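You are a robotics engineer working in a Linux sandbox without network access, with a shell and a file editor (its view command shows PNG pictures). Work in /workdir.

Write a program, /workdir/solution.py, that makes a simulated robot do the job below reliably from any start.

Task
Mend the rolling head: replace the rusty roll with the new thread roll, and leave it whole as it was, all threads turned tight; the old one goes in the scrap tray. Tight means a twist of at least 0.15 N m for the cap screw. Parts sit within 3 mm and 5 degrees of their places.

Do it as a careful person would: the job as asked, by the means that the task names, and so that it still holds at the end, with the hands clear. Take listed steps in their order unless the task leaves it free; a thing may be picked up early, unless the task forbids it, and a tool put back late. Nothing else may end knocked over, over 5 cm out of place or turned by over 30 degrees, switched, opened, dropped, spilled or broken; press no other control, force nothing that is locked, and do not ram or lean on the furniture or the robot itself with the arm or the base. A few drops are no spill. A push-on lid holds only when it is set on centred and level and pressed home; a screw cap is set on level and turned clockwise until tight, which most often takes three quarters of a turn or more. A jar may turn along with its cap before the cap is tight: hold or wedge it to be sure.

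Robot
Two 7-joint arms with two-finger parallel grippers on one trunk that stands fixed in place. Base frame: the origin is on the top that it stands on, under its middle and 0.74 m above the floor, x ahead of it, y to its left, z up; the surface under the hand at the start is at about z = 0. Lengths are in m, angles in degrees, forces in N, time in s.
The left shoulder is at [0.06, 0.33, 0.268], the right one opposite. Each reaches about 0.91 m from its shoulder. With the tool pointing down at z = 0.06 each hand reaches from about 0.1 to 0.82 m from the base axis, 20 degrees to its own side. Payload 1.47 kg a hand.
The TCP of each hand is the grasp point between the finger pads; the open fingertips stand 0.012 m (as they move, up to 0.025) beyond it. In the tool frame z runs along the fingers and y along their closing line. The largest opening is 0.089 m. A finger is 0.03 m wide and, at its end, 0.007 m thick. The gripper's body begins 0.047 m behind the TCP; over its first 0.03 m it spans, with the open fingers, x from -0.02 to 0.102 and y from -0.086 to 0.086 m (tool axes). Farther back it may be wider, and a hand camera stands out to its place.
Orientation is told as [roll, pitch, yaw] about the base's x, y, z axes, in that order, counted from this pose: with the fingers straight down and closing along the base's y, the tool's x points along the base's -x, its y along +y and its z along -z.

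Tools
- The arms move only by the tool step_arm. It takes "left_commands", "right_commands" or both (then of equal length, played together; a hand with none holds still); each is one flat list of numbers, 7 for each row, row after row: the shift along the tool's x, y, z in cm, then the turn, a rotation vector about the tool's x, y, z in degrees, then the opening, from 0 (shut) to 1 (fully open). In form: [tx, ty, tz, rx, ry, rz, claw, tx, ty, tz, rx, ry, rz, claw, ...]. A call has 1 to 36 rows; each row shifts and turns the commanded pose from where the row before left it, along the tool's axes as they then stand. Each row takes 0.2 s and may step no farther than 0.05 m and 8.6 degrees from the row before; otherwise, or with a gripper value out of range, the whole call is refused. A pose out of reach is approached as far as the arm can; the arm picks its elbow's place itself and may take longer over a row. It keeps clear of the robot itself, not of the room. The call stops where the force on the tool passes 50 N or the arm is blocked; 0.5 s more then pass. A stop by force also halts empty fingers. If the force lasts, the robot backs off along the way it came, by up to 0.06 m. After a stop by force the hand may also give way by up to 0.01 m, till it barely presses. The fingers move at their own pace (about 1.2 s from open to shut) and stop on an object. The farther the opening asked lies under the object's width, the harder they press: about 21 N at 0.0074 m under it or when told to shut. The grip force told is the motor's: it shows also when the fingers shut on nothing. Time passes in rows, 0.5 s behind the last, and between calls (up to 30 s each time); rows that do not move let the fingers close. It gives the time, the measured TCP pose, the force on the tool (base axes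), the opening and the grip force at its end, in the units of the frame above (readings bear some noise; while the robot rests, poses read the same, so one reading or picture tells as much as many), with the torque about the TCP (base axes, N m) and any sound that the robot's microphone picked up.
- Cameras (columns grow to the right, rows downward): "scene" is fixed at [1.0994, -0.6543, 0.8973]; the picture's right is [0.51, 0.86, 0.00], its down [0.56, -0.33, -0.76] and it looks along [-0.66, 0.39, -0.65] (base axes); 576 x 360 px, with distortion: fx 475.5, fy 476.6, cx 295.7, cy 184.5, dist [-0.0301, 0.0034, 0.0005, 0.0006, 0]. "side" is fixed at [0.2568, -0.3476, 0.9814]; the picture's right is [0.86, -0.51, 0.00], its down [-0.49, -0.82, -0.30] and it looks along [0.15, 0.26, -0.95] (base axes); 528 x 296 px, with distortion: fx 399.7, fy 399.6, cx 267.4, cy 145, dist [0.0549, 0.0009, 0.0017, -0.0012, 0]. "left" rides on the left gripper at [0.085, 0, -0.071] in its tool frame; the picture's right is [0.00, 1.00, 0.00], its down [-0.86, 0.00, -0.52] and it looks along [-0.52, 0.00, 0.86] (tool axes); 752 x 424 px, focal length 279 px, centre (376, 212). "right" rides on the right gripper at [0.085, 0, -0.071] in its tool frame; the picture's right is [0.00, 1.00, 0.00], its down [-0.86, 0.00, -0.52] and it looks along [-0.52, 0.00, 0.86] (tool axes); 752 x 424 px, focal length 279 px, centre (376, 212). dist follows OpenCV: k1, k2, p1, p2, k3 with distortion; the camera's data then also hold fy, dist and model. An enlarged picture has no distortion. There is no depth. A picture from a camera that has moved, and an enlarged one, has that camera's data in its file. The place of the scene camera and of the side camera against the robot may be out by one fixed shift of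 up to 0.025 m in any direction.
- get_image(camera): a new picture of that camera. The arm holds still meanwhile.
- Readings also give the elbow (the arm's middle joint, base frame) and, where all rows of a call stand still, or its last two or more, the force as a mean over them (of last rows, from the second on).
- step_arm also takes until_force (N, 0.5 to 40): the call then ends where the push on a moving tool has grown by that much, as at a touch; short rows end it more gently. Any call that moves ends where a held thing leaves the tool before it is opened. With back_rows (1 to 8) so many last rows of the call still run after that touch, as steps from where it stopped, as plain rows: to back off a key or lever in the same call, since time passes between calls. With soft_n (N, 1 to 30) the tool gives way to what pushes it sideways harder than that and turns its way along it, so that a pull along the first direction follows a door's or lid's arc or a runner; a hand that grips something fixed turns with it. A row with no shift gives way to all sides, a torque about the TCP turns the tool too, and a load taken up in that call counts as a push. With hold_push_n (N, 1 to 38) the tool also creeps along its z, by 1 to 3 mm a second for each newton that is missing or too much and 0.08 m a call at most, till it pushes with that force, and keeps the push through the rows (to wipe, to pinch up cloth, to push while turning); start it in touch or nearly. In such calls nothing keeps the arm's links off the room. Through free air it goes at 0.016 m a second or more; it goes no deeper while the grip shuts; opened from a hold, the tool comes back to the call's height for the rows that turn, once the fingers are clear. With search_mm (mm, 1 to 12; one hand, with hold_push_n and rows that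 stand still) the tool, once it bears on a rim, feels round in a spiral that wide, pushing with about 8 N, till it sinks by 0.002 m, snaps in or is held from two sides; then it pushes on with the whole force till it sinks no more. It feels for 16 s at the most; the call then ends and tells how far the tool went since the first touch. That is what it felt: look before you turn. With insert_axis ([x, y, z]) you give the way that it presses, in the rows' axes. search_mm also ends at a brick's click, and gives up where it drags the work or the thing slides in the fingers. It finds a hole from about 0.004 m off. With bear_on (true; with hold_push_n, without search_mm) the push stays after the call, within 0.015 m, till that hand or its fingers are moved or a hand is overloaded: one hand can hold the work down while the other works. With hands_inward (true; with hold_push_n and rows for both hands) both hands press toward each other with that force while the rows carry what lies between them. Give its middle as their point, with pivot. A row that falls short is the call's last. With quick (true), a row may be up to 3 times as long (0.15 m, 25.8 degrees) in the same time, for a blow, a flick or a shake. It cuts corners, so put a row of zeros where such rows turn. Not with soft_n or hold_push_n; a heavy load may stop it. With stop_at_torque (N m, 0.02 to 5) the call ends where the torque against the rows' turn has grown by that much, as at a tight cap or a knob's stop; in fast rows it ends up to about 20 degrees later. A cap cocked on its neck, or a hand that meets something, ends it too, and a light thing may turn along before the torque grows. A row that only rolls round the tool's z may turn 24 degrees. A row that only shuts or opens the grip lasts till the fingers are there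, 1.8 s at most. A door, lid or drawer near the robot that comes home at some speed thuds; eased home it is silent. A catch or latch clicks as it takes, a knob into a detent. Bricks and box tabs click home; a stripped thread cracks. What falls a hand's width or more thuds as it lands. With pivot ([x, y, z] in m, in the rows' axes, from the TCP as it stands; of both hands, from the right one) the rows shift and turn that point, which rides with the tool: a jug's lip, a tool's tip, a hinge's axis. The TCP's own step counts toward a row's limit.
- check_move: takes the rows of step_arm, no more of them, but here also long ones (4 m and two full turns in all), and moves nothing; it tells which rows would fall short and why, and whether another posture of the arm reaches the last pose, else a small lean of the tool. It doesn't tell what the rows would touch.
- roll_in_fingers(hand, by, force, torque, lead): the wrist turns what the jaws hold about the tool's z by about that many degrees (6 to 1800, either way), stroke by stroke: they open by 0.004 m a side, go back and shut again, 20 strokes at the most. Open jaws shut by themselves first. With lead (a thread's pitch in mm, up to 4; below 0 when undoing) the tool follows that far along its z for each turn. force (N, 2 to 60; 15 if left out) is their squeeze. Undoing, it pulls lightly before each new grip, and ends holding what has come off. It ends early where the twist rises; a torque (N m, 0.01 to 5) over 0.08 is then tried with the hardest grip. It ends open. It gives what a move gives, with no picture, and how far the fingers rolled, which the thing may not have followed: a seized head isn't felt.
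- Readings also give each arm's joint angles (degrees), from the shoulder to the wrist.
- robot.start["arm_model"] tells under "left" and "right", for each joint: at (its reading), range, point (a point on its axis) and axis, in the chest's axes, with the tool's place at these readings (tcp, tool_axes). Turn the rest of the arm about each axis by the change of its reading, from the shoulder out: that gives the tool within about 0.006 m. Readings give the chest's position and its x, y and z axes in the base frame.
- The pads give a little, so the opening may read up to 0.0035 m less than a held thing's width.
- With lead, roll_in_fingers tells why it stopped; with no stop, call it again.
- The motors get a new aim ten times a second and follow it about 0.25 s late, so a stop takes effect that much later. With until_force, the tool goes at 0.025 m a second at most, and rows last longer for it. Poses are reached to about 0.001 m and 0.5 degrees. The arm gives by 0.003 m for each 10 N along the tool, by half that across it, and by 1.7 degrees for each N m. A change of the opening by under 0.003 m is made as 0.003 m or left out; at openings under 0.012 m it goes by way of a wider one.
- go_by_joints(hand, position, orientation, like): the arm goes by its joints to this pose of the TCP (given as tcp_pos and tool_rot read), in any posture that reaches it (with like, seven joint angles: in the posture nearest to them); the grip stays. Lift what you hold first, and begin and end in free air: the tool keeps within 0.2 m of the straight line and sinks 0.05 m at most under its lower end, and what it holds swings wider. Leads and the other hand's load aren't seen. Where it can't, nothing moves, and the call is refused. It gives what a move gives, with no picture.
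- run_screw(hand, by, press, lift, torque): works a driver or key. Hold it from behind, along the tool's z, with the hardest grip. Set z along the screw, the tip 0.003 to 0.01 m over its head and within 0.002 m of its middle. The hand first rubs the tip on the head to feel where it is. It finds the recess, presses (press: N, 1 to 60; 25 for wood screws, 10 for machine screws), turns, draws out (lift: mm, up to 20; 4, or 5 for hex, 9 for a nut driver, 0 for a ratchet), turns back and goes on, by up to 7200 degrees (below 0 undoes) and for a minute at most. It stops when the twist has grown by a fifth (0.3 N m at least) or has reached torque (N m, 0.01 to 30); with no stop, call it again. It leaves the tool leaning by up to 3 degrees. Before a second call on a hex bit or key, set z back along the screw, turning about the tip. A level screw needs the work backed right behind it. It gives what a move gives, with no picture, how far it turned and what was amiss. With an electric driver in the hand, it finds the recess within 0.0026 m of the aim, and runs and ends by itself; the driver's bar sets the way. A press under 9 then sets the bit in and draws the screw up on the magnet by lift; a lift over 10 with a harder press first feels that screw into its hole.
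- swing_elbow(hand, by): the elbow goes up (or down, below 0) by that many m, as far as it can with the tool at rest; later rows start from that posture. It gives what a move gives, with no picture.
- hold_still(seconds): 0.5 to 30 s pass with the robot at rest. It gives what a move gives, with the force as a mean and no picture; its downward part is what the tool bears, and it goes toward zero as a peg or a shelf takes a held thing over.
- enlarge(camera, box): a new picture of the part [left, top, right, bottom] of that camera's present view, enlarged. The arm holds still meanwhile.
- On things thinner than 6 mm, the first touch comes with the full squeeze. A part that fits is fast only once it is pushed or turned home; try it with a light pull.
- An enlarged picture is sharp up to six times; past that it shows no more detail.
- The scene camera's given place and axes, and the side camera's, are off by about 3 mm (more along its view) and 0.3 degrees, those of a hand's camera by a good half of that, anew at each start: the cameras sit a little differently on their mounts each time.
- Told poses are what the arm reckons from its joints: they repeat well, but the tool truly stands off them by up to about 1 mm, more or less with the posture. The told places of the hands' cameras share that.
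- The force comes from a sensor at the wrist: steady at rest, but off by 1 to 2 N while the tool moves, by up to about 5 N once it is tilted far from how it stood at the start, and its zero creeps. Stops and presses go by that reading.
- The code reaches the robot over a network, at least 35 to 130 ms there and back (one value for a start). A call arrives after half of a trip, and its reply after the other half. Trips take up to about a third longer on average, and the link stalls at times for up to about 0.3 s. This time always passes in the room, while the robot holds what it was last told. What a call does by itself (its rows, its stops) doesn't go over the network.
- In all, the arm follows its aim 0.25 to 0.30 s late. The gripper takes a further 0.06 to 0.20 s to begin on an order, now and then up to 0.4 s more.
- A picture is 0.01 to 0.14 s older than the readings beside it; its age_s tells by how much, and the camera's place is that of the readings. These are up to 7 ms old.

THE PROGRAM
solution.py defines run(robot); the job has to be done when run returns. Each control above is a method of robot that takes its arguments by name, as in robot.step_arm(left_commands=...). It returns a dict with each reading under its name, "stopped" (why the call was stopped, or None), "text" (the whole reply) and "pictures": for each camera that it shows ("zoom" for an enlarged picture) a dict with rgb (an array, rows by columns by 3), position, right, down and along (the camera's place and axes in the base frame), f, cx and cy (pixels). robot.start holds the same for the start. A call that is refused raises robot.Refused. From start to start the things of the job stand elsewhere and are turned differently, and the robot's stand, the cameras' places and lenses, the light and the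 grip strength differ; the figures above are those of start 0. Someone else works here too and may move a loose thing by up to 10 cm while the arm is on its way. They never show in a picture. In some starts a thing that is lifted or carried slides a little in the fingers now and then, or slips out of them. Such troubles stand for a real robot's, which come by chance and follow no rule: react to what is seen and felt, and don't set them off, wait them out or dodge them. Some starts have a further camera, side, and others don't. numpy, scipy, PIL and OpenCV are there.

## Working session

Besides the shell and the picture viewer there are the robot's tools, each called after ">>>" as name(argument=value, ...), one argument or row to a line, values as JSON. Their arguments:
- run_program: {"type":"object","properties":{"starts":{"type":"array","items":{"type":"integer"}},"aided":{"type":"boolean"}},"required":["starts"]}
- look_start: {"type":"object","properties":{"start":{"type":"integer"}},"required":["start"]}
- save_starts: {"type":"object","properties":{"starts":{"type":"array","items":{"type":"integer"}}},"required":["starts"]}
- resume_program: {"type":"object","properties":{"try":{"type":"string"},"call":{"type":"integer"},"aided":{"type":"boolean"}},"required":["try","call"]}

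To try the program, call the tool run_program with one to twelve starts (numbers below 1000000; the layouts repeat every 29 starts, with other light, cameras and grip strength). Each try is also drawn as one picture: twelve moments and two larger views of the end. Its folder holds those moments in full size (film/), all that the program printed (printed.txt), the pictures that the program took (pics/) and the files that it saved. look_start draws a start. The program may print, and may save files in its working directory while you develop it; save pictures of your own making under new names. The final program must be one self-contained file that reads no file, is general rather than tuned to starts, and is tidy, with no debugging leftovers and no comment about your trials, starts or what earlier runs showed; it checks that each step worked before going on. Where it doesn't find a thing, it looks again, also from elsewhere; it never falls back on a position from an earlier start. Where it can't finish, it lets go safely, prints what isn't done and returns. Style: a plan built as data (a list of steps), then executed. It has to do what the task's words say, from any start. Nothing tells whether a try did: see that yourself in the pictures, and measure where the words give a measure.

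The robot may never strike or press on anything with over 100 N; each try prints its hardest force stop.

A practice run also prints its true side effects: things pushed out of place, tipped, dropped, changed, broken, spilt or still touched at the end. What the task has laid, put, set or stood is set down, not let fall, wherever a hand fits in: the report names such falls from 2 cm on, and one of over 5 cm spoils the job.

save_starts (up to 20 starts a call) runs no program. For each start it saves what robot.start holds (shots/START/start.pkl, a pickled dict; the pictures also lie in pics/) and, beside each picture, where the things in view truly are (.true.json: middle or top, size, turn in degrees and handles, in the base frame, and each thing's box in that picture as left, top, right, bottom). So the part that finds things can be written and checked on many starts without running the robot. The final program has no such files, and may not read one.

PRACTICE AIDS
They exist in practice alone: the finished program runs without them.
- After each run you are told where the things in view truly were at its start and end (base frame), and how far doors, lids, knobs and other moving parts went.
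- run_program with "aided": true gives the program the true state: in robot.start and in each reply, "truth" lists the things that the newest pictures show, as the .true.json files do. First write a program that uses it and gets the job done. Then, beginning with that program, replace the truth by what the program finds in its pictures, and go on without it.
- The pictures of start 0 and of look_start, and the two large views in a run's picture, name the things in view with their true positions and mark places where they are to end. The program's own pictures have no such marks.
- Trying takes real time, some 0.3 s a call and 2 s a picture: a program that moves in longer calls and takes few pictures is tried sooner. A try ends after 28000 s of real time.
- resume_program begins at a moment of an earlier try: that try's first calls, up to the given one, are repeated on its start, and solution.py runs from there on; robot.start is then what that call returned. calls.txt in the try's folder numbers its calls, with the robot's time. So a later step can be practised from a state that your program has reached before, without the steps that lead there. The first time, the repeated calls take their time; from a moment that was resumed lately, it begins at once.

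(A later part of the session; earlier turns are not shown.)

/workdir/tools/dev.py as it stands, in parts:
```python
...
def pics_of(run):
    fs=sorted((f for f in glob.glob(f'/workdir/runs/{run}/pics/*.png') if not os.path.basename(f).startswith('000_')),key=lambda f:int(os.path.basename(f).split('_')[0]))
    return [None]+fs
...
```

```bash
cd /workdir; for s in 58 60 62 66 67 72 79 81; do echo "--- $s"; grep -E "DROPPED|RECORD|GONE|TROUBLE" runs/025_start$s/log.txt | cut -c1-330; done
```

```text
--- 58
 404.1 #133  DROPPED front plate call 133 at [410.9 -154.6 89.0]
 419.7 #141  RECORD {'thing': 'front plate', 'pics': (19, 21), 'side': 'right', 'truth': {'name': 'front plate', 'centre': [0.405, -0.151, 0.089], 'size': [0.081, 0.074, 0.026], 'yaw': -104.0, 'tilt': 11, 'foot_top_z': [0.066, 0.112]}}
 436.3 #152  DROPPED washer call 152 at [266.9 -146.7 0.0]
 466.7 #172  RECORD {'thing': 'washer', 'pics': (23, 29), 'side': 'right', 'truth': {'name': 'bronze thrust washer', 'centre': [0.262, -0.144, 0.003], 'size': [0.03, 0.03, 0.006], 'yaw': -96.0, 'tilt': 0, 'foot_top_z': [0.0, 0.006]}}
 487.0 #184  DROPPED rusty roll call 184 at [331.7 -245.3 0.0]
 517.4 #203  RECORD {'thing': 'rusty roll', 'pics': (31, 37), 'side': 'right', 'truth': {'name': 'rusty roll', 'centre': [0.316, -0.374, 0.013], 'size': [0.046, 0.046, 0.026], 'yaw': -87.0, 'tilt': 0, 'foot_top_z': [0.0, 0.026]}}
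 541.2 #219  DROPPED new roll call 219 at [378.1 -270.1 0.0]
 571.8 #237  RECORD {'thing': 'new roll', 'pics': (41, 47), 'side': 'right', 'truth': {'name': 'thread roll', 'centre': [0.348, -0.361, 0.025], 'size': [0.046, 0.046, 0.026], 'yaw': 24.0, 'tilt': 137, 'foot_top_z': [-0.001, 0.051]}}
 594.3 #252  DROPPED hex key call 252 at [333.1 -262.1 0.0]
 624.8 #271  RECORD {'thing': 'hex key', 'pics': (50, 56), 'side': 'right', 'truth': {'name': 'tee handled hex key', 'centre': [0.348, -0.279, 0.009], 'size': [0.076, 0.018, 0.108], 'yaw': 50.0, 'tilt': 90, 'foot_top_z': [0.0, 0.018]}}
--- 60
 414.2 #141  DROPPED front plate call 141 at [339.9 84.1 89.0]
 430.2 #149  RECORD {'thing': 'front plate', 'pics': (21, 23), 'side': 'left', 'truth': {'name': 'front plate', 'centre': [0.344, 0.09, 0.089], 'size': [0.081, 0.074, 0.026], 'yaw': 166.0, 'tilt': 11, 'foot_top_z': [0.066, 0.112]}}
 445.4 #160  DROPPED washer call 160 at [311.6 236.7 0.0]
 474.9 #179  RECORD {'thing': 'washer', 'pics': (25, 31), 'side': 'left', 'truth': {'name': 'bronze thrust washer', 'centre': [0.3, 0.251, 0.003], 'size': [0.03, 0.03, 0.006], 'yaw': -121.0, 'tilt': 0, 'foot_top_z': [0.0, 0.006]}}
 494.2 #191  DROPPED rusty roll call 191 at [307.4 207.2 0.0]
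 528.1 #212  RECORD {'thing': 'rusty roll', 'pics': (33, 39), 'side': 'left', 'truth': {'name': 'rusty roll', 'centre': [0.392, 0.334, 0.013], 'size': [0.046, 0.046, 0.026], 'yaw': -6.0, 'tilt': 180, 'foot_top_z': [0.0, 0.026]}}
 551.0 #232  DROPPED new roll call 232 at [237.6 119.7 0.0]
 575.2 #249  RECORD {'thing': 'new roll', 'pics': (43, 48), 'side': 'left', 'truth': {'name': 'thread roll', 'centre': [0.143, 0.064, 0.013], 'size': [0.046, 0.046, 0.026], 'yaw': 143.0, 'tilt': 180, 'foot_top_z': [0.0, 0.026]}}
 596.3 #264  DROPPED hex key call 264 at [284.1 124.8 0.0]
 629.0 #283  RECORD {'thing': 'hex key', 'pics': (51, 57), 'side': 'left', 'truth': {'name': 'tee handled hex key', 'centre': [0.529, 0.277, 0.029], 'size': [0.076, 0.018, 0.108], 'yaw': -126.0, 'tilt': 112, 'foot_top_z': [0.0, 0.058]}}
--- 62
 406.1 #139  DROPPED front plate call 139 at [269.5 13.2 89.0]
 421.5 #147  RECORD {'thing': 'front plate', 'pics': (19, 21), 'side': 'left', 'truth': {'name': 'front plate', 'centre': [0.273, 0.019, 0.089], 'size': [0.081, 0.074, 0.026], 'yaw': 165.0, 'tilt': 10, 'foot_top_z': [0.067, 0.112]}}
 437.1 #158  DROPPED washer call 158 at [242.8 144.9 0.0]
 466.8 #177  RECORD {'thing': 'washer', 'pics': (23, 29), 'side': 'left', 'truth': {'name': 'bronze thrust washer', 'centre': [0.243, 0.145, 0.003], 'size': [0.03, 0.03, 0.006], 'yaw': -137.0, 'tilt': 0, 'foot_top_z': [0.0, 0.006]}}
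 486.1 #189  DROPPED rusty roll call 189 at [197.5 66.4 0.0]
 507.1 #202  RECORD {'thing': 'rusty roll', 'pics': (31, 34), 'side': 'left', 'truth': {'name': 'rusty roll', 'centre': [0.0, 0.243, 0.023], 'size': [0.046, 0.046, 0.026], 'yaw': 13.0, 'tilt': 90, 'foot_top_z': [-0.001, 0.047]}}
 527.0 #217  DROPPED new roll call 217 at [178.3 72.7 0.0]
 559.4 #237  RECORD {'thing': 'new roll', 'pics': (38, 44), 'side': 'left', 'truth': {'name': 'thread roll', 'centre': [0.234, 0.29, 0.013], 'size': [0.046, 0.046, 0.026], 'yaw': -62.0, 'tilt': 180, 'foot_top_z': [0.0, 0.026]}}
 564.1 #243  TROUBLE the hex key cannot be picked up
--- 66
 411.1 #137  DROPPED front plate call 137 at [340.9 154.1 89.0]
 427.2 #145  RECORD {'thing': 'front plate', 'pics': (19, 21), 'side': 'left', 'truth': {'name': 'front plate', 'centre': [0.344, 0.161, 0.089], 'size': [0.081, 0.074, 0.026], 'yaw': 165.0, 'tilt': 11, 'foot_top_z': [0.066, 0.112]}}
 442.4 #156  DROPPED washer call 156 at [302.3 163.8 0.0]
 471.7 #174  RECORD {'thing': 'washer', 'pics': (23, 29), 'side': 'left', 'truth': {'name': 'bronze thrust washer', 'centre': [0.226, 0.094, 0.003], 'size': [0.03, 0.03, 0.006], 'yaw': 104.0, 'tilt': 0, 'foot_top_z': [0.0, 0.006]}}
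 490.8 #185  DROPPED rusty roll call 185 at [312.5 94.5 0.0]
 507.9 #195  RECORD {'thing': 'rusty roll', 'pics': (31, 34), 'side': 'left', 'truth': {'name': 'rusty roll', 'centre': [0.276, -0.066, 0.013], 'size': [0.046, 0.046, 0.026], 'yaw': 4.0, 'tilt': 0, 'foot_top_z': [0.0, 0.026]}}
 526.7 #209  DROPPED new roll call 209 at [300.7 174.5 0.0]
 546.7 #221  RECORD {'thing': 'new roll', 'pics': (38, 41), 'side': 'left', 'truth': {'name': 'thread roll', 'centre': [0.018, 0.066, 0.013], 'size': [0.046, 0.046, 0.026], 'yaw': 165.0, 'tilt': 0, 'foot_top_z': [0.0, 0.026]}}
 570.0 #237  DROPPED hex key call 237 at [298.5 215.8 0.0]
 600.7 #257  RECORD {'thing': 'hex key', 'pics': (44, 50), 'side': 'left', 'truth': {'name': 'tee handled hex key', 'centre': [0.132, 0.205, 0.009], 'size': [0.076, 0.018, 0.108], 'yaw': -45.0, 'tilt': 90, 'foot_top_z': [0.0, 0.018]}}
--- 67
 394.8 #141  DROPPED front plate call 141 at [230.3 -150.6 89.0]
 408.3 #149  RECORD {'thing': 'front plate', 'pics': (21, 23), 'side': 'right', 'truth': {'name': 'front plate', 'centre': [0.229, -0.143, 0.089], 'size': [0.081, 0.074, 0.026], 'yaw': -150.0, 'tilt': 12, 'foot_top_z': [0.066, 0.113]}}
 424.8 #161  DROPPED washer call 161 at [183.9 -127.6 0.0]
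 456.7 #181  RECORD {'thing': 'washer', 'pics': (25, 31), 'side': 'right', 'truth': {'name': 'bronze thrust washer', 'centre': [0.186, -0.133, 0.073], 'size': [0.03, 0.03, 0.006], 'yaw': 11.0, 'tilt': 0, 'foot_top_z': [0.07, 0.076]}}
 494.6 #208  DROPPED rusty roll call 208 at [244.9 -37.4 0.0]
 523.0 #226  RECORD {'thing': 'rusty roll', 'pics': (33, 39), 'side': 'right', 'truth': {'name': 'rusty roll', 'centre': [0.239, -0.014, 0.013], 'size': [0.046, 0.046, 0.026], 'yaw': -6.0, 'tilt': 0, 'foot_top_z': [0.0, 0.026]}}
 547.8 #241  DROPPED new roll call 241 at [204.0 -168.1 0.0]
 573.6 #258  RECORD {'thing': 'new roll', 'pics': (43, 48), 'side': 'right', 'truth': {'name': 'thread roll', 'centre': [0.131, -0.263, 0.013], 'size': [0.046, 0.046, 0.026], 'yaw': -146.0, 'tilt': 0, 'foot_top_z': [0.0, 0.026]}}
 596.7 #274  DROPPED hex key call 274 at [215.2 -173.6 0.0]
 614.6 #286  RECORD {'thing': 'hex key', 'pics': (51, 54), 'side': 'right', 'truth': {'name': 'tee handled hex key', 'centre': [0.385, -0.098, 0.009], 'size': [0.076, 0.018, 0.108], 'yaw': 157.0, 'tilt': 90, 'foot_top_z': [0.0, 0.018]}}
--- 72
 407.3 #138  DROPPED front plate call 138 at [339.7 -84.2 89.0]
 423.2 #146  RECORD {'thing': 'front plate', 'pics': (21, 23), 'side': 'right', 'truth': {'name': 'front plate', 'centre': [0.334, -0.081, 0.089], 'size': [0.081, 0.074, 0.026], 'yaw': -105.0, 'tilt': 10, 'foot_top_z': [0.067, 0.112]}}
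 440.2 #157  DROPPED washer call 157 at [280.9 -126.3 0.0]
 471.3 #177  RECORD {'thing': 'washer', 'pics': (25, 31), 'side': 'right', 'truth': {'name': 'bronze thrust washer', 'centre': [0.098, -0.194, 0.003], 'size': [0.03, 0.03, 0.006], 'yaw': -178.0, 'tilt': 180, 'foot_top_z': [0.0, 0.006]}}
 493.3 #190  DROPPED rusty roll call 190 at [293.8 -168.7 0.0]
 522.8 #208  RECORD {'thing': 'rusty roll', 'pics': (33, 39), 'side': 'right', 'truth': {'name': 'rusty roll', 'centre': [0.467, -0.388, 0.013], 'size': [0.046, 0.046, 0.026], 'yaw': 67.0, 'tilt': 180, 'foot_top_z': [0.0, 0.026]}}
 560.5 #244  DROPPED new roll call 244 at [324.0 -228.8 0.0]
 591.6 #263  RECORD {'thing': 'new roll', 'pics': (46, 52), 'side': 'right', 'truth': {'name': 'thread roll', 'centre': [0.328, -0.224, 0.023], 'size': [0.046, 0.046, 0.026], 'yaw': 124.0, 'tilt': 90, 'foot_top_z': [-0.005, 0.051]}}
 613.3 #278  DROPPED hex key call 278 at [213.1 -118.8 0.0]
 644.5 #297  RECORD {'thing': 'hex key', 'pics': (55, 61), 'side': 'right', 'truth': {'name': 'tee handled hex key', 'centre': [0.13, -0.252, 0.054], 'size': [0.076, 0.018, 0.108], 'yaw': -128.0, 'tilt': 180, 'foot_top_z': [0.0, 0.108]}}
--- 79
 400.8 #134  DROPPED front plate call 134 at [375.3 -190.8 89.0]
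 416.0 #142  RECORD {'thing': 'front plate', 'pics': (19, 21), 'side': 'right', 'truth': {'name': 'front plate', 'centre': [0.369, -0.187, 0.089], 'size': [0.081, 0.074, 0.026], 'yaw': -105.0, 'tilt': 11, 'foot_top_z': [0.066, 0.112]}}
 431.5 #153  DROPPED washer call 153 at [322.9 -274.7 0.0]
 464.3 #173  RECORD {'thing': 'washer', 'pics': (23, 29), 'side': 'right', 'truth': {'name': 'bronze thrust washer', 'centre': [0.27, -0.298, 0.003], 'size': [0.03, 0.03, 0.006], 'yaw': 93.0, 'tilt': 0, 'foot_top_z': [0.0, 0.006]}}
 485.3 #185  DROPPED rusty roll call 185 at [337.2 -85.4 0.0]
 511.9 #199  RECORD {'thing': 'rusty roll', 'pics': (31, 36), 'side': 'right', 'truth': {'name': 'rusty roll', 'centre': [0.354, -0.024, 0.013], 'size': [0.046, 0.046, 0.026], 'yaw': -15.0, 'tilt': 180, 'foot_top_z': [0.0, 0.026]}}
 531.3 #213  DROPPED new roll call 213 at [330.8 -283.7 0.0]
 549.1 #225  RECORD {'thing': 'new roll', 'pics': (40, 43), 'side': 'right', 'truth': {'name': 'thread roll', 'centre': [0.032, -0.418, 0.013], 'size': [0.046, 0.046, 0.026], 'yaw': 90.0, 'tilt': 0, 'foot_top_z': [0.0, 0.026]}}
 574.2 #240  DROPPED hex key call 240 at [333.8 -171.7 0.0]
 604.8 #258  RECORD {'thing': 'hex key', 'pics': (46, 52), 'side': 'right', 'truth': {'name': 'tee handled hex key', 'centre': [0.242, 0.023, 0.009], 'size': [0.076, 0.018, 0.108], 'yaw': -95.0, 'tilt': 90, 'foot_top_z': [0.0, 0.018]}}
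--- 81
 394.9 #136  DROPPED front plate call 136 at [230.9 -150.3 89.0]
 409.4 #145  RECORD {'thing': 'front plate', 'pics': (19, 21), 'side': 'right', 'truth': {'name': 'front plate', 'centre': [0.229, -0.143, 0.089], 'size': [0.081, 0.074, 0.026], 'yaw': -150.0, 'tilt': 11, 'foot_top_z': [0.067, 0.112]}}
 426.1 #157  DROPPED washer call 157 at [248.2 -63.1 0.0]
 454.2 #174  RECORD {'thing': 'washer', 'pics': (23, 29), 'side': 'right', 'truth': {'name': 'bronze thrust washer', 'centre': [0.275, -0.103, 0.008], 'size': [0.03, 0.03, 0.006], 'yaw': -58.0, 'tilt': 159, 'foot_top_z': [-0.002, 0.019]}}
 472.5 #186  TROUBLE the hand does not get to its place
 495.3 #203  TROUBLE the new roll is nowhere to be seen
 521.2 #220  DROPPED hex key call 220 at [94.6 -133.7 0.0]
 540.8 #232  RECORD {'thing': 'hex key', 'pics': (38, 41), 'side': 'right', 'truth': {'name': 'tee handled hex key', 'centre': [0.07, 0.025, 0.009], 'size': [0.076, 0.018, 0.108], 'yaw': -136.0, 'tilt': 90, 'foot_top_z': [0.0, 0.018]}}
```

```bash
cd /workdir; cat tools/tile.py; cat > /tmp/recs.py <<'E'
exec(open('/workdir/tools/dev.py').read())
import ast
RECS=[]
for s in (58,60,62,66,67,72,79,81):
    run=f'025_start{s}'
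    for l in open(f'/workdir/runs/{run}/log.txt'):
        if 'RECORD' in l:
            r=ast.literal_eval(l.split('RECORD ')[1]); r['run']=run; r['start']=s; RECS.append(r)
E
python3 - <<'E'
exec(open('/tmp/recs.py').read())
import subprocess
fs=[]
for r in RECS:
    if r['thing']=='hex key' and r['pics'][1]-r['pics'][0]==6:
        P=pics_of(r['run']); fs+=P[r['pics'][1]-2:r['pics'][1]+1]
subprocess.run(['python3','tools/tile.py','view/t.png','3','0.62',*fs])
E
```

```text
import sys,cv2,numpy as np
out,cols,scale=sys.argv[1],int(sys.argv[2]),float(sys.argv[3])
ims=[]
for f in sys.argv[4:]:
    im=cv2.imread(f);im=cv2.resize(im,(int(752*scale),int(424*scale)),interpolation=cv2.INTER_AREA)
    cv2.putText(im,f.split('/')[-1][:-4],(4,16),0,0.5,(0,255,255),1);ims.append(im)
while len(ims)%cols: ims.append(ims[0]*0)
cv2.imwrite(out,np.vstack([np.hstack(ims[i:i+cols]) for i in range(0,len(ims),cols)]))
```

View /workdir/view/t.png

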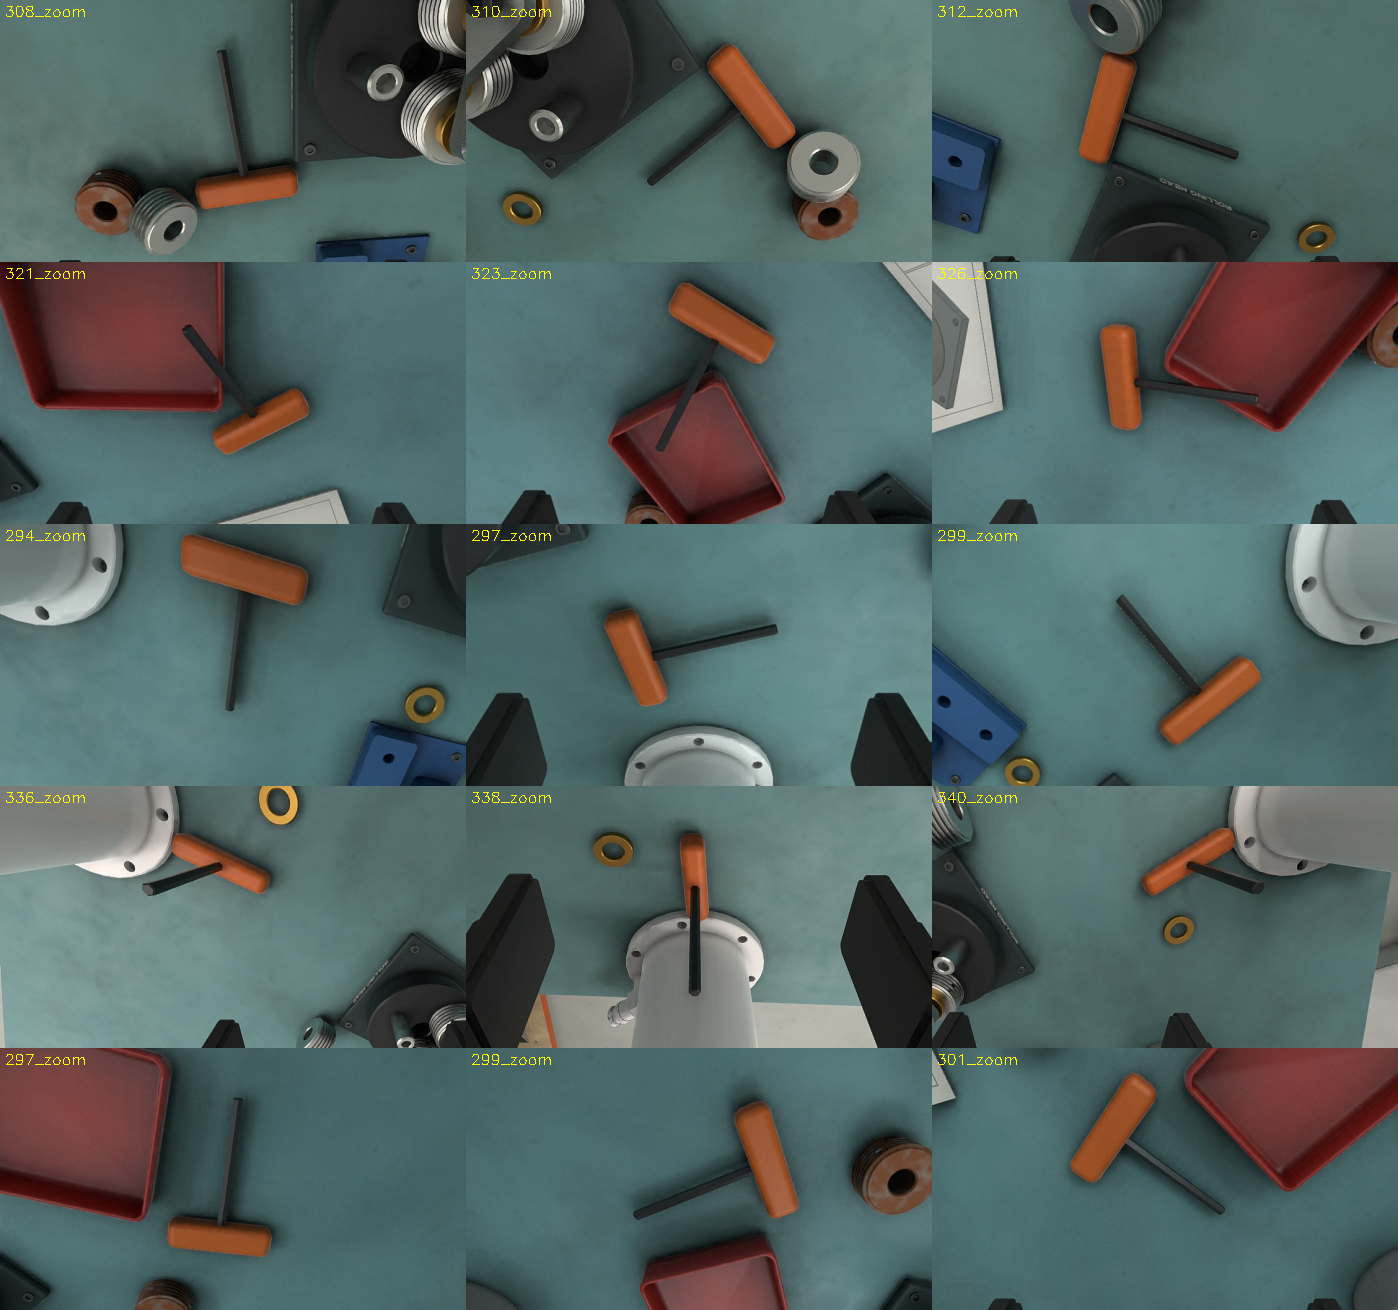

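```bash
cd /workdir; python3 - <<'E'
exec(open('/tmp/recs.py').read())
import subprocess
fs=[]
for r in RECS:
    if (r['start'],r['thing']) in ((58,'new roll'),(72,'new roll'),(81,'washer'),(60,'front plate')):
        P=pics_of(r['run']); fs+=P[r['pics'][1]-2:r['pics'][1]+1]
subprocess.run(['python3','tools/tile.py','view/t.png','3','0.55',*fs])
E
```

```text
(no output)
```

View /workdir/view/t.png

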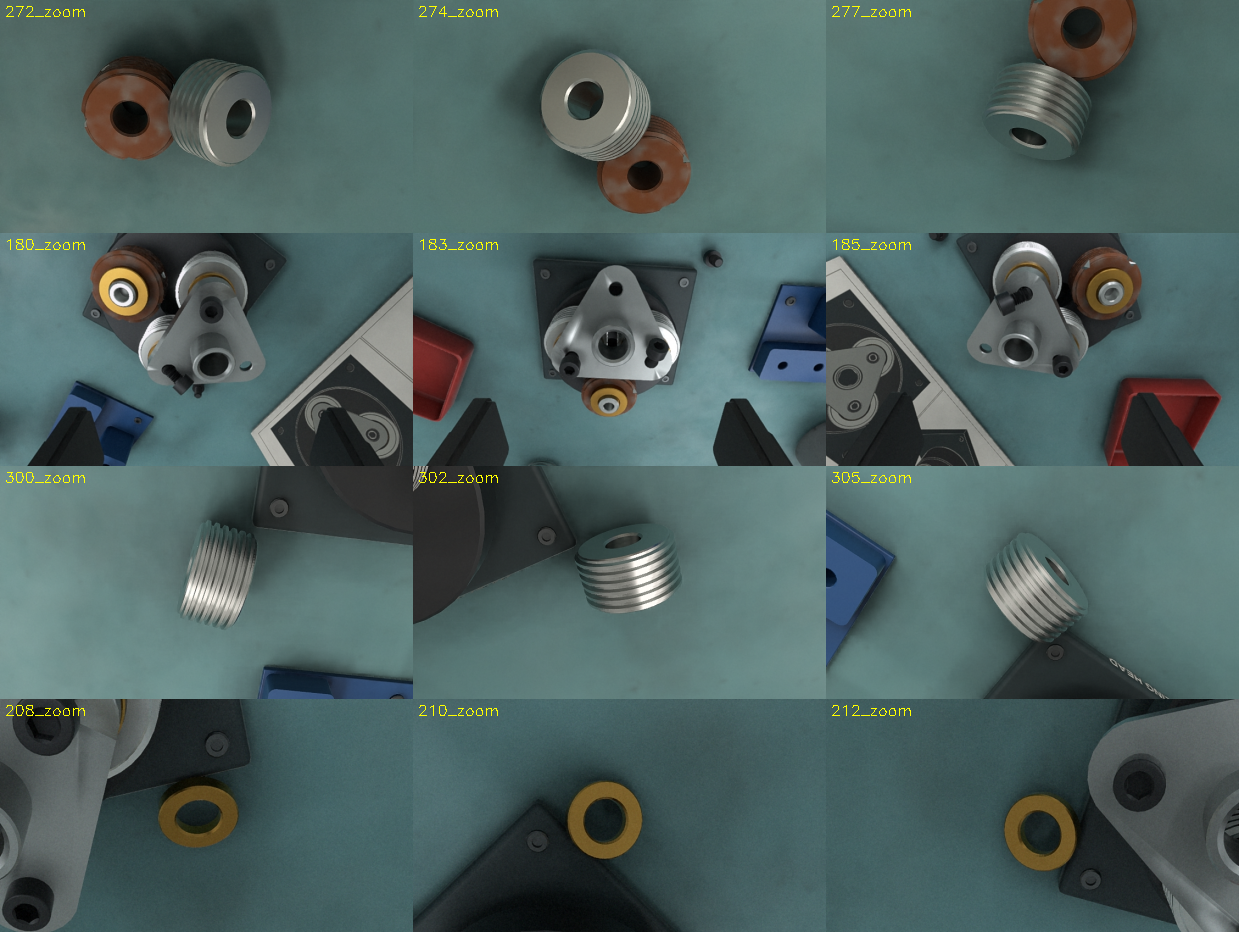

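```bash
cd /workdir; for s in 60 67 72; do echo "--- $s"; sed -n '/try_to_take front/,/DROPPED front/p' runs/025_start$s/log.txt | cut -c1-200; done; python3 - <<'E'
exec(open('/tmp/recs.py').read())
import subprocess
fs=[]
for r in RECS:
    if r['thing']=='front plate':
        P=pics_of(r['run']); fs+=[P[r['pics'][1]-1]]
subprocess.run(['python3','tools/tile.py','view/t.png','4','0.45',*fs])
E
```

```text
--- 60
 395.3 #124  > try_to_take front_plate
 395.3 #125   choose_grip front_plate -> (134.9,0) 
 402.6 #129   feel [312.0 112.1 113.3] miss [0.2 -0.1 0.1] dF [-0.1 -0.1  0.2] gap 32.8 elb -0.01
 405.4 #131   feel [312.0 112.1 132.3] miss [-0.0 0.3 0.1] dF [-0.3  0.1 -2.3] gap 26.0 elb -0.02
 405.4 #132   measure  -> True front plate [8.3 -0.0 11.5 0.6 0.2] q0.80 pic18 err [-8.1 0.3 -1.1] tilt 1
 405.4 #132  try_to_take  -> True 
 407.8 #135  measure  -> True front plate [8.3 0.0 11.4 0.4 0.1] q0.80 pic19 err [-7.8 -0.4 -0.1] tilt 0
 408.8 #136   feel [342.1 92.0 130.4] miss [0.6 0.3 -0.2] dF [-0.2  0.3 -2.7] gap 26.0 elb -0.00
 408.8 #137   measure  -> True front plate [8.3 -0.1 11.4 0.4 0.1] q0.76 pic20 err [-7.9 -0.4 -0.2] tilt 0
 410.8 #138   feel [342.0 92.1 114.4] miss [0.6 0.1 -0.5] dF [-0.7 -0.5 -2.2] gap 26.0 elb -0.00
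 411.6 #139   feel [341.9 92.0 111.9] miss [0.7 0.1 1.6] dF [-1.   0.   1.4] gap 26.0 elb -0.00
 411.6 #139  lower [339.9 84.1 76.0],74.76,0.017,(0.001) -> 9.084e-05 
 414.2 #141  DROPPED front plate call 141 at [339.9 84.1 89.0]
--- 67
 377.8 #124  > try_to_take front_plate
 377.8 #125   choose_grip front_plate -> (300,0) 
 383.1 #129   feel [203.6 -158.0 113.3] miss [-0.1 0.3 -0.2] dF [0.  0.  0.5] gap 32.9 elb 0.00
 385.9 #131   feel [203.6 -158.0 132.3] miss [-0.2 -0.2 0.7] dF [ 0.  -0.1 -2.6] gap 26.0 elb -0.00
 385.9 #132   measure  -> True front plate [8.4 0.1 11.1 -0.0 -119.7] q0.80 pic18 err [3.5 -6.4 -0.1] tilt 0
 385.9 #132  try_to_take  -> True 
 388.2 #135  measure  -> True front plate [8.4 0.2 11.1 -0.0 -119.7] q0.83 pic19 err [4.0 -6.3 -0.4] tilt 0
 389.1 #136   feel [225.9 -157.8 130.1] miss [0.1 -0.3 0.4] dF [-0.1 -0.1 -2.4] gap 26.0 elb 0.04
 389.1 #137   measure  -> True front plate [8.4 0.1 11.1 0.0 -119.8] q0.83 pic20 err [4.3 -6.3 -0.6] tilt 0
 391.0 #138   feel [226.0 -157.8 114.1] miss [0.1 -0.3 0.7] dF [ 0.5  0.8 -1.7] gap 26.0 elb 0.04
 391.8 #139   feel [226.1 -157.7 111.6] miss [-0.2 -0.0 1.5] dF [ 0.3 -0.1  2.3] gap 26.0 elb 0.04
 391.8 #139  lower [230.3 -150.6 76.0],239.7,0.017,(0.001) -> 1.617e-05 
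 394.8 #141  DROPPED front plate call 141 at [230.3 -150.6 89.0]
--- 72
 387.2 #121  > try_to_take front_plate
 387.2 #122   choose_grip front_plate -> (224.9,0) 
 394.6 #126   feel [311.7 -112.1 113.3] miss [-0.2 -0.0 0.5] dF [ 0.1  0.  -0.2] gap 32.8 elb 0.03
 397.7 #128   feel [311.7 -112.1 132.3] miss [0.4 0.1 0.0] dF [-0.1  0.2 -3. ] gap 25.9 elb 0.04
 397.7 #129   measure  -> True front plate [8.9 0.2 12.0 0.1 -0.0] q0.83 pic18 err [-8.2 0.5 -0.7] tilt 0
 397.7 #129  try_to_take  -> True 
 400.3 #132  measure  -> True front plate [8.8 -0.0 12.0 0.2 0.1] q0.77 pic19 err [-7.4 0.2 -1.0] tilt 0
 401.4 #133   feel [331.2 -81.9 131.0] miss [0.6 -0.9 0.4] dF [-0.4  0.3 -3.2] gap 25.9 elb 0.04
 401.4 #134   measure  -> True front plate [8.9 -0.0 12.1 0.3 0.0] q0.80 pic20 err [-7.7 -0.2 -0.7] tilt 0
 403.5 #135   feel [331.1 -81.9 115.1] miss [0.1 -0.1 0.0] dF [-0.6  1.5 -2.1] gap 25.9 elb 0.03
 404.3 #136   feel [331.0 -81.7 112.6] miss [0.1 -0.0 1.6] dF [-1.8  0.   2.2] gap 25.9 elb 0.03
 404.3 #136  lower [339.7 -84.2 76.0],164.9,0.017,(0.001) -> 0.0001098 
 407.3 #138  DROPPED front plate call 138 at [339.7 -84.2 89.0]
```

View /workdir/view/t.png

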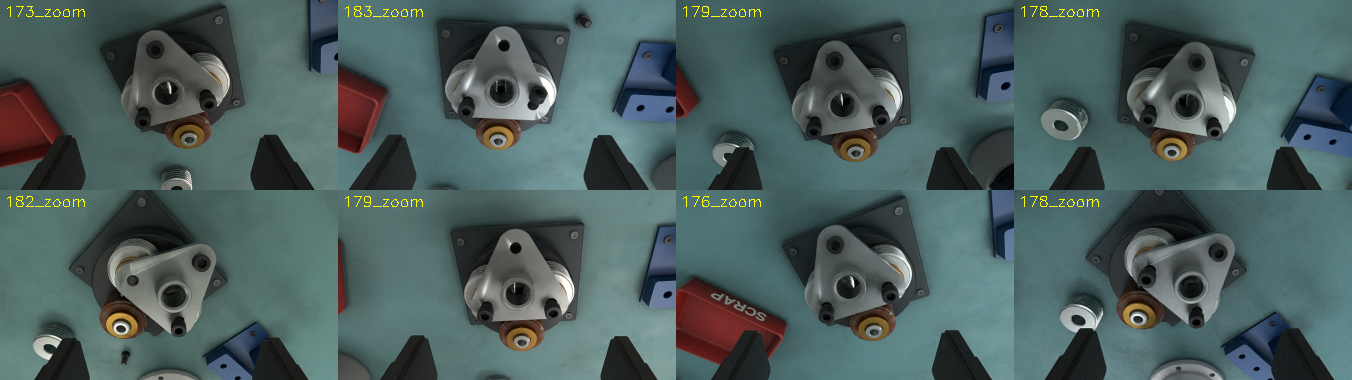

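```bash
cd /workdir; ls runs/025_start60 runs/025_start60/film | head -40; sed -n '130,143p' runs/025_start60/calls.txt | cut -c1-220; python3 - <<'E'
exec(open('/tmp/recs.py').read())
import subprocess
fs=[]
for s in (60,67,72):
    P=pics_of(f'025_start{s}'); fs+=P[19:22]
subprocess.run(['python3','tools/tile.py','view/t.png','3','0.55',*fs])
E
```

```text
runs/025_start60:
calls.txt
film
film.png
log.txt
pics
printed.txt
solution.py

runs/025_start60/film:
00_0s.png
01_26s.png
02_54s.png
03_89s.png
04_128s.png
05_169s.png
06_213s.png
07_273s.png
08_343s.png
09_426s.png
10_534s.png
11_629s.png
130 403.8 s step_arm
131 405.4 s step_arm
132 405.4 s enlarge
133 405.6 s check_move
134 407.8 s step_arm
135 407.9 s enlarge
136 408.8 s step_arm
137 408.8 s enlarge
138 410.8 s step_arm
139 411.6 s step_arm
140 413.0 s step_arm
141 414.2 s step_arm
142 415.8 s step_arm
143 416.6 s step_arm
```

View /workdir/view/t.png

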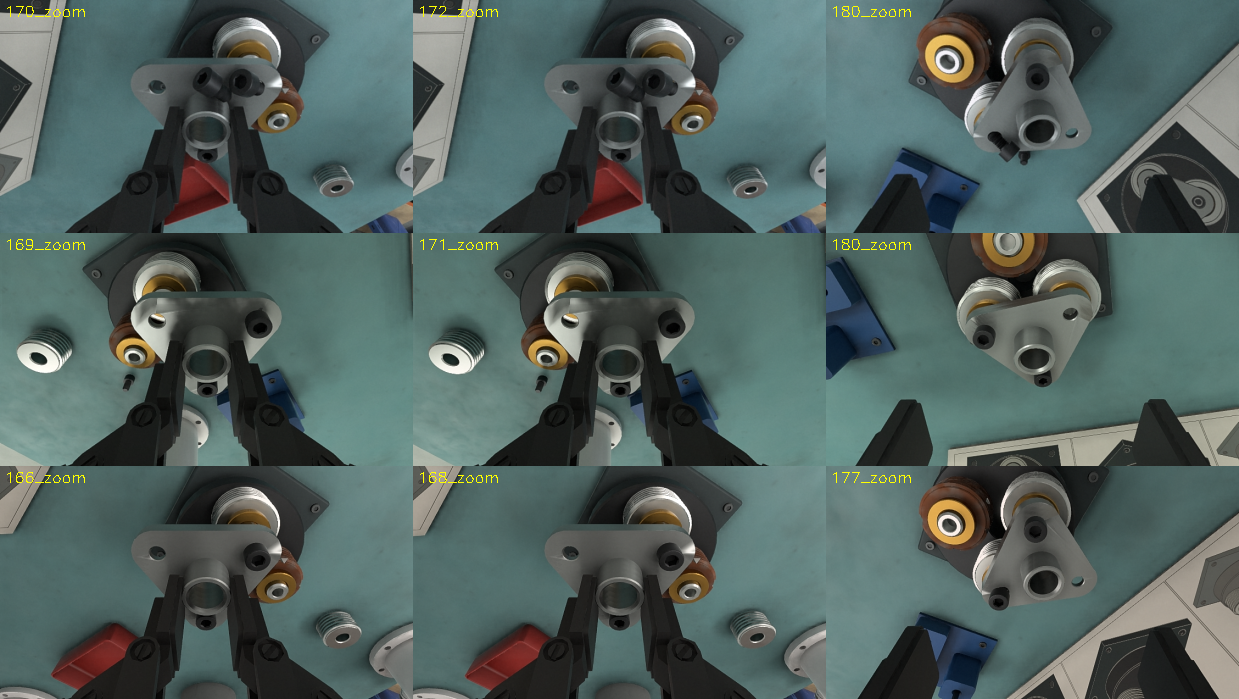

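```bash
cd /workdir; python3 - <<'E'
exec(open('/tmp/recs.py').read())
import subprocess
fs=[]
for s in (60,67,72,58):
    P=pics_of(f'025_start{s}'); fs+=P[17:20]
subprocess.run(['python3','tools/tile.py','view/t.png','3','0.55',*fs])
E
for s in 60 67 72 58; do echo "-- $s"; grep -E "spin  ->|fit_rise|> spin" runs/025_start$s/log.txt | cut -c1-100 | head -14; done
```

```text
-- 60
  70.6 #36  > spin 0,1,0.008
 181.4 #62  spin  -> free 
 182.4 #64  fit_rise  -> 0.007555 q0.71 pic13
 182.4 #64  > spin 1,1,0.008
 285.4 #90  spin  -> free 
 286.4 #92  fit_rise  -> 0.007585 q0.82 pic14
 286.4 #92  > spin 2,1,0.008
 385.2 #118  spin  -> free 
 386.0 #120  fit_rise  -> None q0.15 pic15
 391.3 #122  fit_rise  -> None q0.21 pic16
 395.3 #124  fit_rise  -> None q0.18 pic17
-- 67
  58.2 #33  > spin 0,1,0.008
 168.6 #60  spin  -> free 
 169.3 #62  fit_rise  -> None q0.26 pic13
 171.8 #64  fit_rise  -> None q0.29 pic14
 176.7 #67  fit_rise  -> None q0.24 pic15
 176.7 #67  > spin 1,1,0.008
 274.6 #93  spin  -> free 
 276.6 #96  fit_rise  -> 0.007665 q0.82 pic16
 276.6 #96  > spin 2,1,0.008
 377.0 #122  spin  -> free 
 377.8 #124  fit_rise  -> 0.007134 q0.79 pic17
-- 72
  61.8 #33  > spin 0,1,0.008
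 171.7 #59  spin  -> free 
 172.6 #61  fit_rise  -> 0.008122 q0.76 pic13
 172.6 #61  > spin 1,1,0.008
 277.4 #87  spin  -> free 
 278.5 #89  fit_rise  -> 0.007241 q0.88 pic14
 278.5 #89  > spin 2,1,0.008
 376.6 #115  spin  -> free 
 377.5 #117  fit_rise  -> None q0.21 pic15
 383.2 #119  fit_rise  -> None q0.18 pic16
 387.2 #121  fit_rise  -> None q0.15 pic17
-- 58
  59.0 #32  > spin 0,1,0.008
 170.5 #58  spin  -> free 
 171.3 #60  fit_rise  -> 0.007675 q0.71 pic13
 171.3 #60  > spin 1,1,0.008
 279.2 #86  spin  -> free 
 280.1 #88  fit_rise  -> 0.006671 q0.91 pic14
 280.1 #88  > spin 2,1,0.008
 381.7 #114  spin  -> free 
 382.5 #116  fit_rise  -> 0.006553 q0.88 pic15
```

View /workdir/view/t.png

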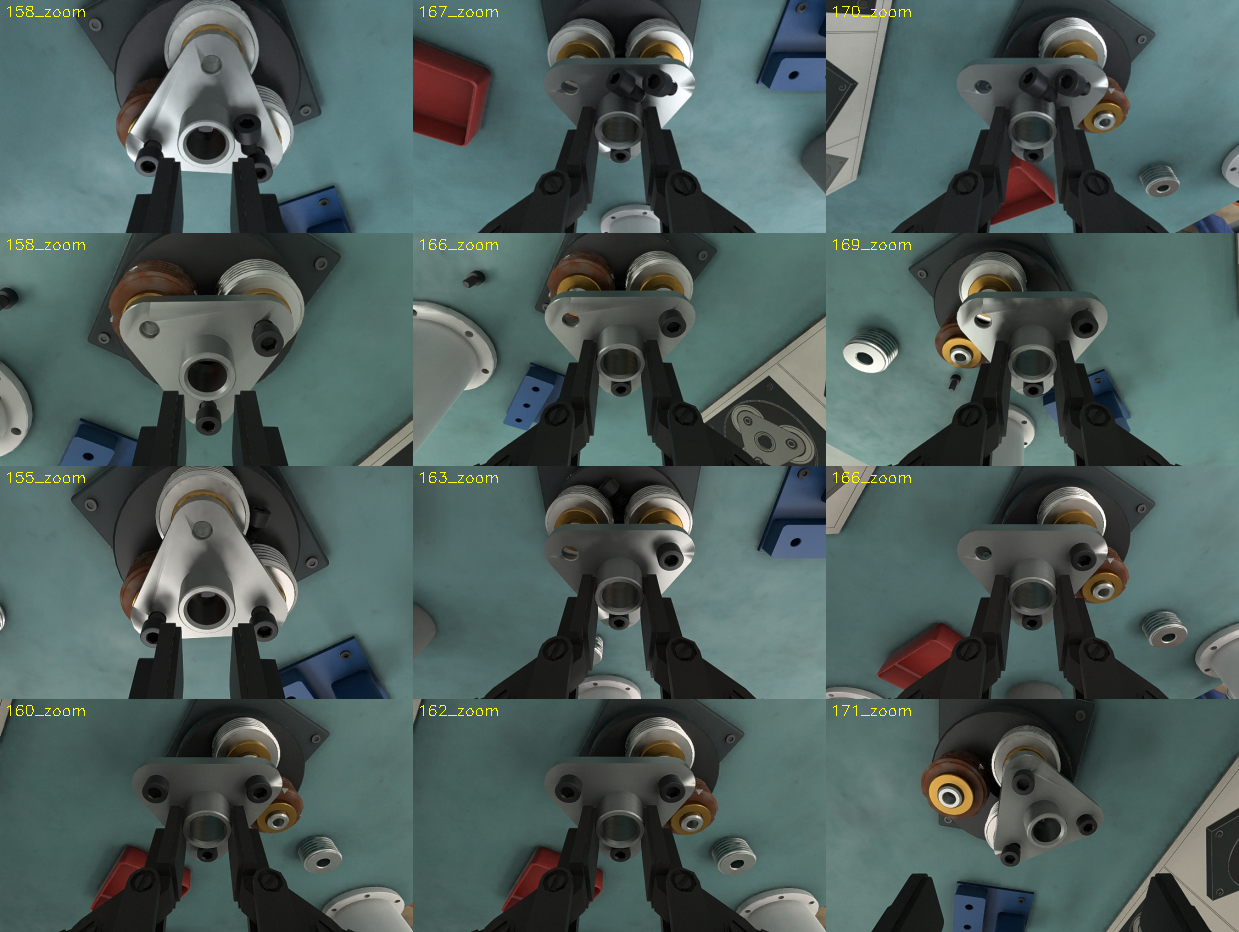

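```bash
cd /workdir; diff <(sed -n '/def spin(/,/def undo_screw/p' src_v1/h_job.py) <(sed -n '/def spin(/,/def undo_screw/p' src/h_job.py); for s in 60 72; do echo "-- $s"; sed -n '/> spin 2,1/,/spin  ->/p' runs/025_start$s/log.txt | tail -9 | cut -c1-150; done; echo "-- 67"; sed -n '/> spin 0,1/,/spin  ->/p' runs/025_start67/log.txt | tail -9 | cut -c1-150;  echo "-- 58"; sed -n '/> spin 0,1/,/spin  ->/p' runs/025_start58/log.txt | tail -6 | cut -c1-150; grep -c "fit_rise  -> None" runs/02[01]_start*/log.txt | tr '\n' ' '; grep -c "spin  -> free" runs/02[0-5]_start*/log.txt | tr '\n' ' '
```

```text
-- 60
 348.2 #108   twist 0.004 dF [ 0.2  2.6 -3.2] z 113.7 gap 12.8
 352.9 #109   twist -0.010 dF [-1.8  1.9 -3.8] z 113.3 gap 12.8
 357.9 #110   twist -0.002 dF [-1.5  2.  -4.8] z 113.5 gap 12.8
 363.0 #111   twist -0.003 dF [-1.8 -3.4 -6.8] z 113.0 gap 12.8
 367.7 #112   twist 0.002 dF [-1.7 -1.2 -5.5] z 112.9 gap 12.8
 372.7 #113   twist -0.002 dF [-0.9 -4.  -6.8] z 112.8 gap 12.8
 377.6 #114   twist 0.004 dF [-0.5 -0.1 -0.5] z 115.4 gap 12.8
 381.8 #115   twist 0.003 dF [-0.3  0.  -0.2] z 115.3 gap 0.0
 385.2 #118  spin  -> free 
-- 72
 340.7 #105   twist 0.011 dF [-2.7 -1.6 -3. ] z 114.0 gap 12.8
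 345.0 #106   twist -0.025 dF [-0.8 -1.6 -5.1] z 113.8 gap 12.8
 349.7 #107   twist -0.029 dF [ 3.3 -1.  -4.4] z 113.3 gap 12.8
 354.6 #108   twist 0.013 dF [ 3.9 -1.3 -6.7] z 113.4 gap 13.1
 359.2 #109   twist -0.014 dF [ 3.9 -3.  -5.5] z 112.5 gap 13.1
 364.1 #110   twist -0.028 dF [ 4.5 -1.6 -5.7] z 112.8 gap 13.1
 368.8 #111   twist 0.003 dF [ 0.3 -0.4 -0.5] z 115.8 gap 12.8
 373.1 #112   twist -0.010 dF [ 0.   0.  -0.2] z 115.1 gap 0.0
 376.6 #115  spin  -> free 
-- 67
 132.5 #50   twist 0.019 dF [ 0.9 -0.3 -8.1] z 112.2 gap 12.7
 137.7 #51   twist 0.024 dF [ 1.4 -0.5 -6.4] z 112.5 gap 12.7
 142.7 #52   twist 0.015 dF [ 0.8 -1.9 -2.7] z 112.8 gap 12.7
 147.0 #53   twist -0.012 dF [ 0.   2.5 -5.5] z 113.2 gap 13.2
 151.6 #54   twist -0.015 dF [ 2.1  4.9 -7.4] z 112.6 gap 13.2
 156.2 #55   twist -0.013 dF [ 4.2  1.5 -6.7] z 112.7 gap 12.7
 161.2 #56   twist -0.002 dF [-0.2  0.1 -0.4] z 116.0 gap 12.7
 165.3 #57   twist -0.001 dF [ 0.1  0.3 -0.1] z 114.4 gap 0.0
 168.6 #60  spin  -> free 
-- 58
 147.3 #51   twist 0.010 dF [ 0.7 -2.4 -5.1] z 112.9 gap 13.2
 152.1 #52   twist -0.011 dF [ 3.4 -1.7 -6.6] z 112.9 gap 12.7
 156.8 #53   twist -0.017 dF [ 0.  -2.5 -6.5] z 113.2 gap 12.7
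 161.9 #54   twist 0.000 dF [-0.8 -0.9 -0.1] z 115.6 gap 12.7
 166.6 #55   twist -0.016 dF [-0.5 -0.3  0.1] z 115.2 gap 12.4
 170.5 #58  spin  -> free 
runs/020_start1/log.txt:0 runs/020_start11/log.txt:0 runs/020_start13/log.txt:3 runs/020_start14/log.txt:0 runs/020_start18/log.txt:0 runs/020_start21/log.txt:0 runs/020_start22/log.txt:0 runs/020_start7/log.txt:0 runs/021_start29/log.txt:0 runs/021_start31/log.txt:0 runs/021_start32/log.txt:0 runs/021_start33/log.txt:0 runs/021_start34/log.txt:0 runs/021_start37/log.txt:0 runs/021_start38/log.txt:0 runs/021_start39/log.txt:0 runs/021_start43/log.txt:0 runs/021_start46/log.txt:0 runs/021_start52/log.txt:0 runs/021_start55/log.txt:0 runs/020_start1/log.txt:3 runs/020_start11/log.txt:3 runs/020_start13/log.txt:3 runs/020_start14/log.txt:3 runs/020_start18/log.txt:3 runs/020_start21/log.txt:3 runs/020_start22/log.txt:3 runs/020_start7/log.txt:3 runs/021_start29/log.txt:3 runs/021_start31/log.txt:3 runs/021_start32/log.txt:3 runs/021_start33/log.txt:3 runs/021_start34/log.txt:3 runs/021_start37/log.txt:3 runs/021_start38/log.txt:3 runs/021_start39/log.txt:3 runs/021_start43/log.txt:3 runs/021_start46/log.txt:3 runs/021_start52/log.txt:3 runs/021_start55/log.txt:3 runs/023_start29/log.txt:0 runs/024_start29/log.txt:0 runs/025_start58/log.txt:3 runs/025_start60/log.txt:3 runs/025_start62/log.txt:3 runs/025_start66/log.txt:3 runs/025_start67/log.txt:3 runs/025_start72/log.txt:3 runs/025_start79/log.txt:3 runs/025_start81/log.txt:3 
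```

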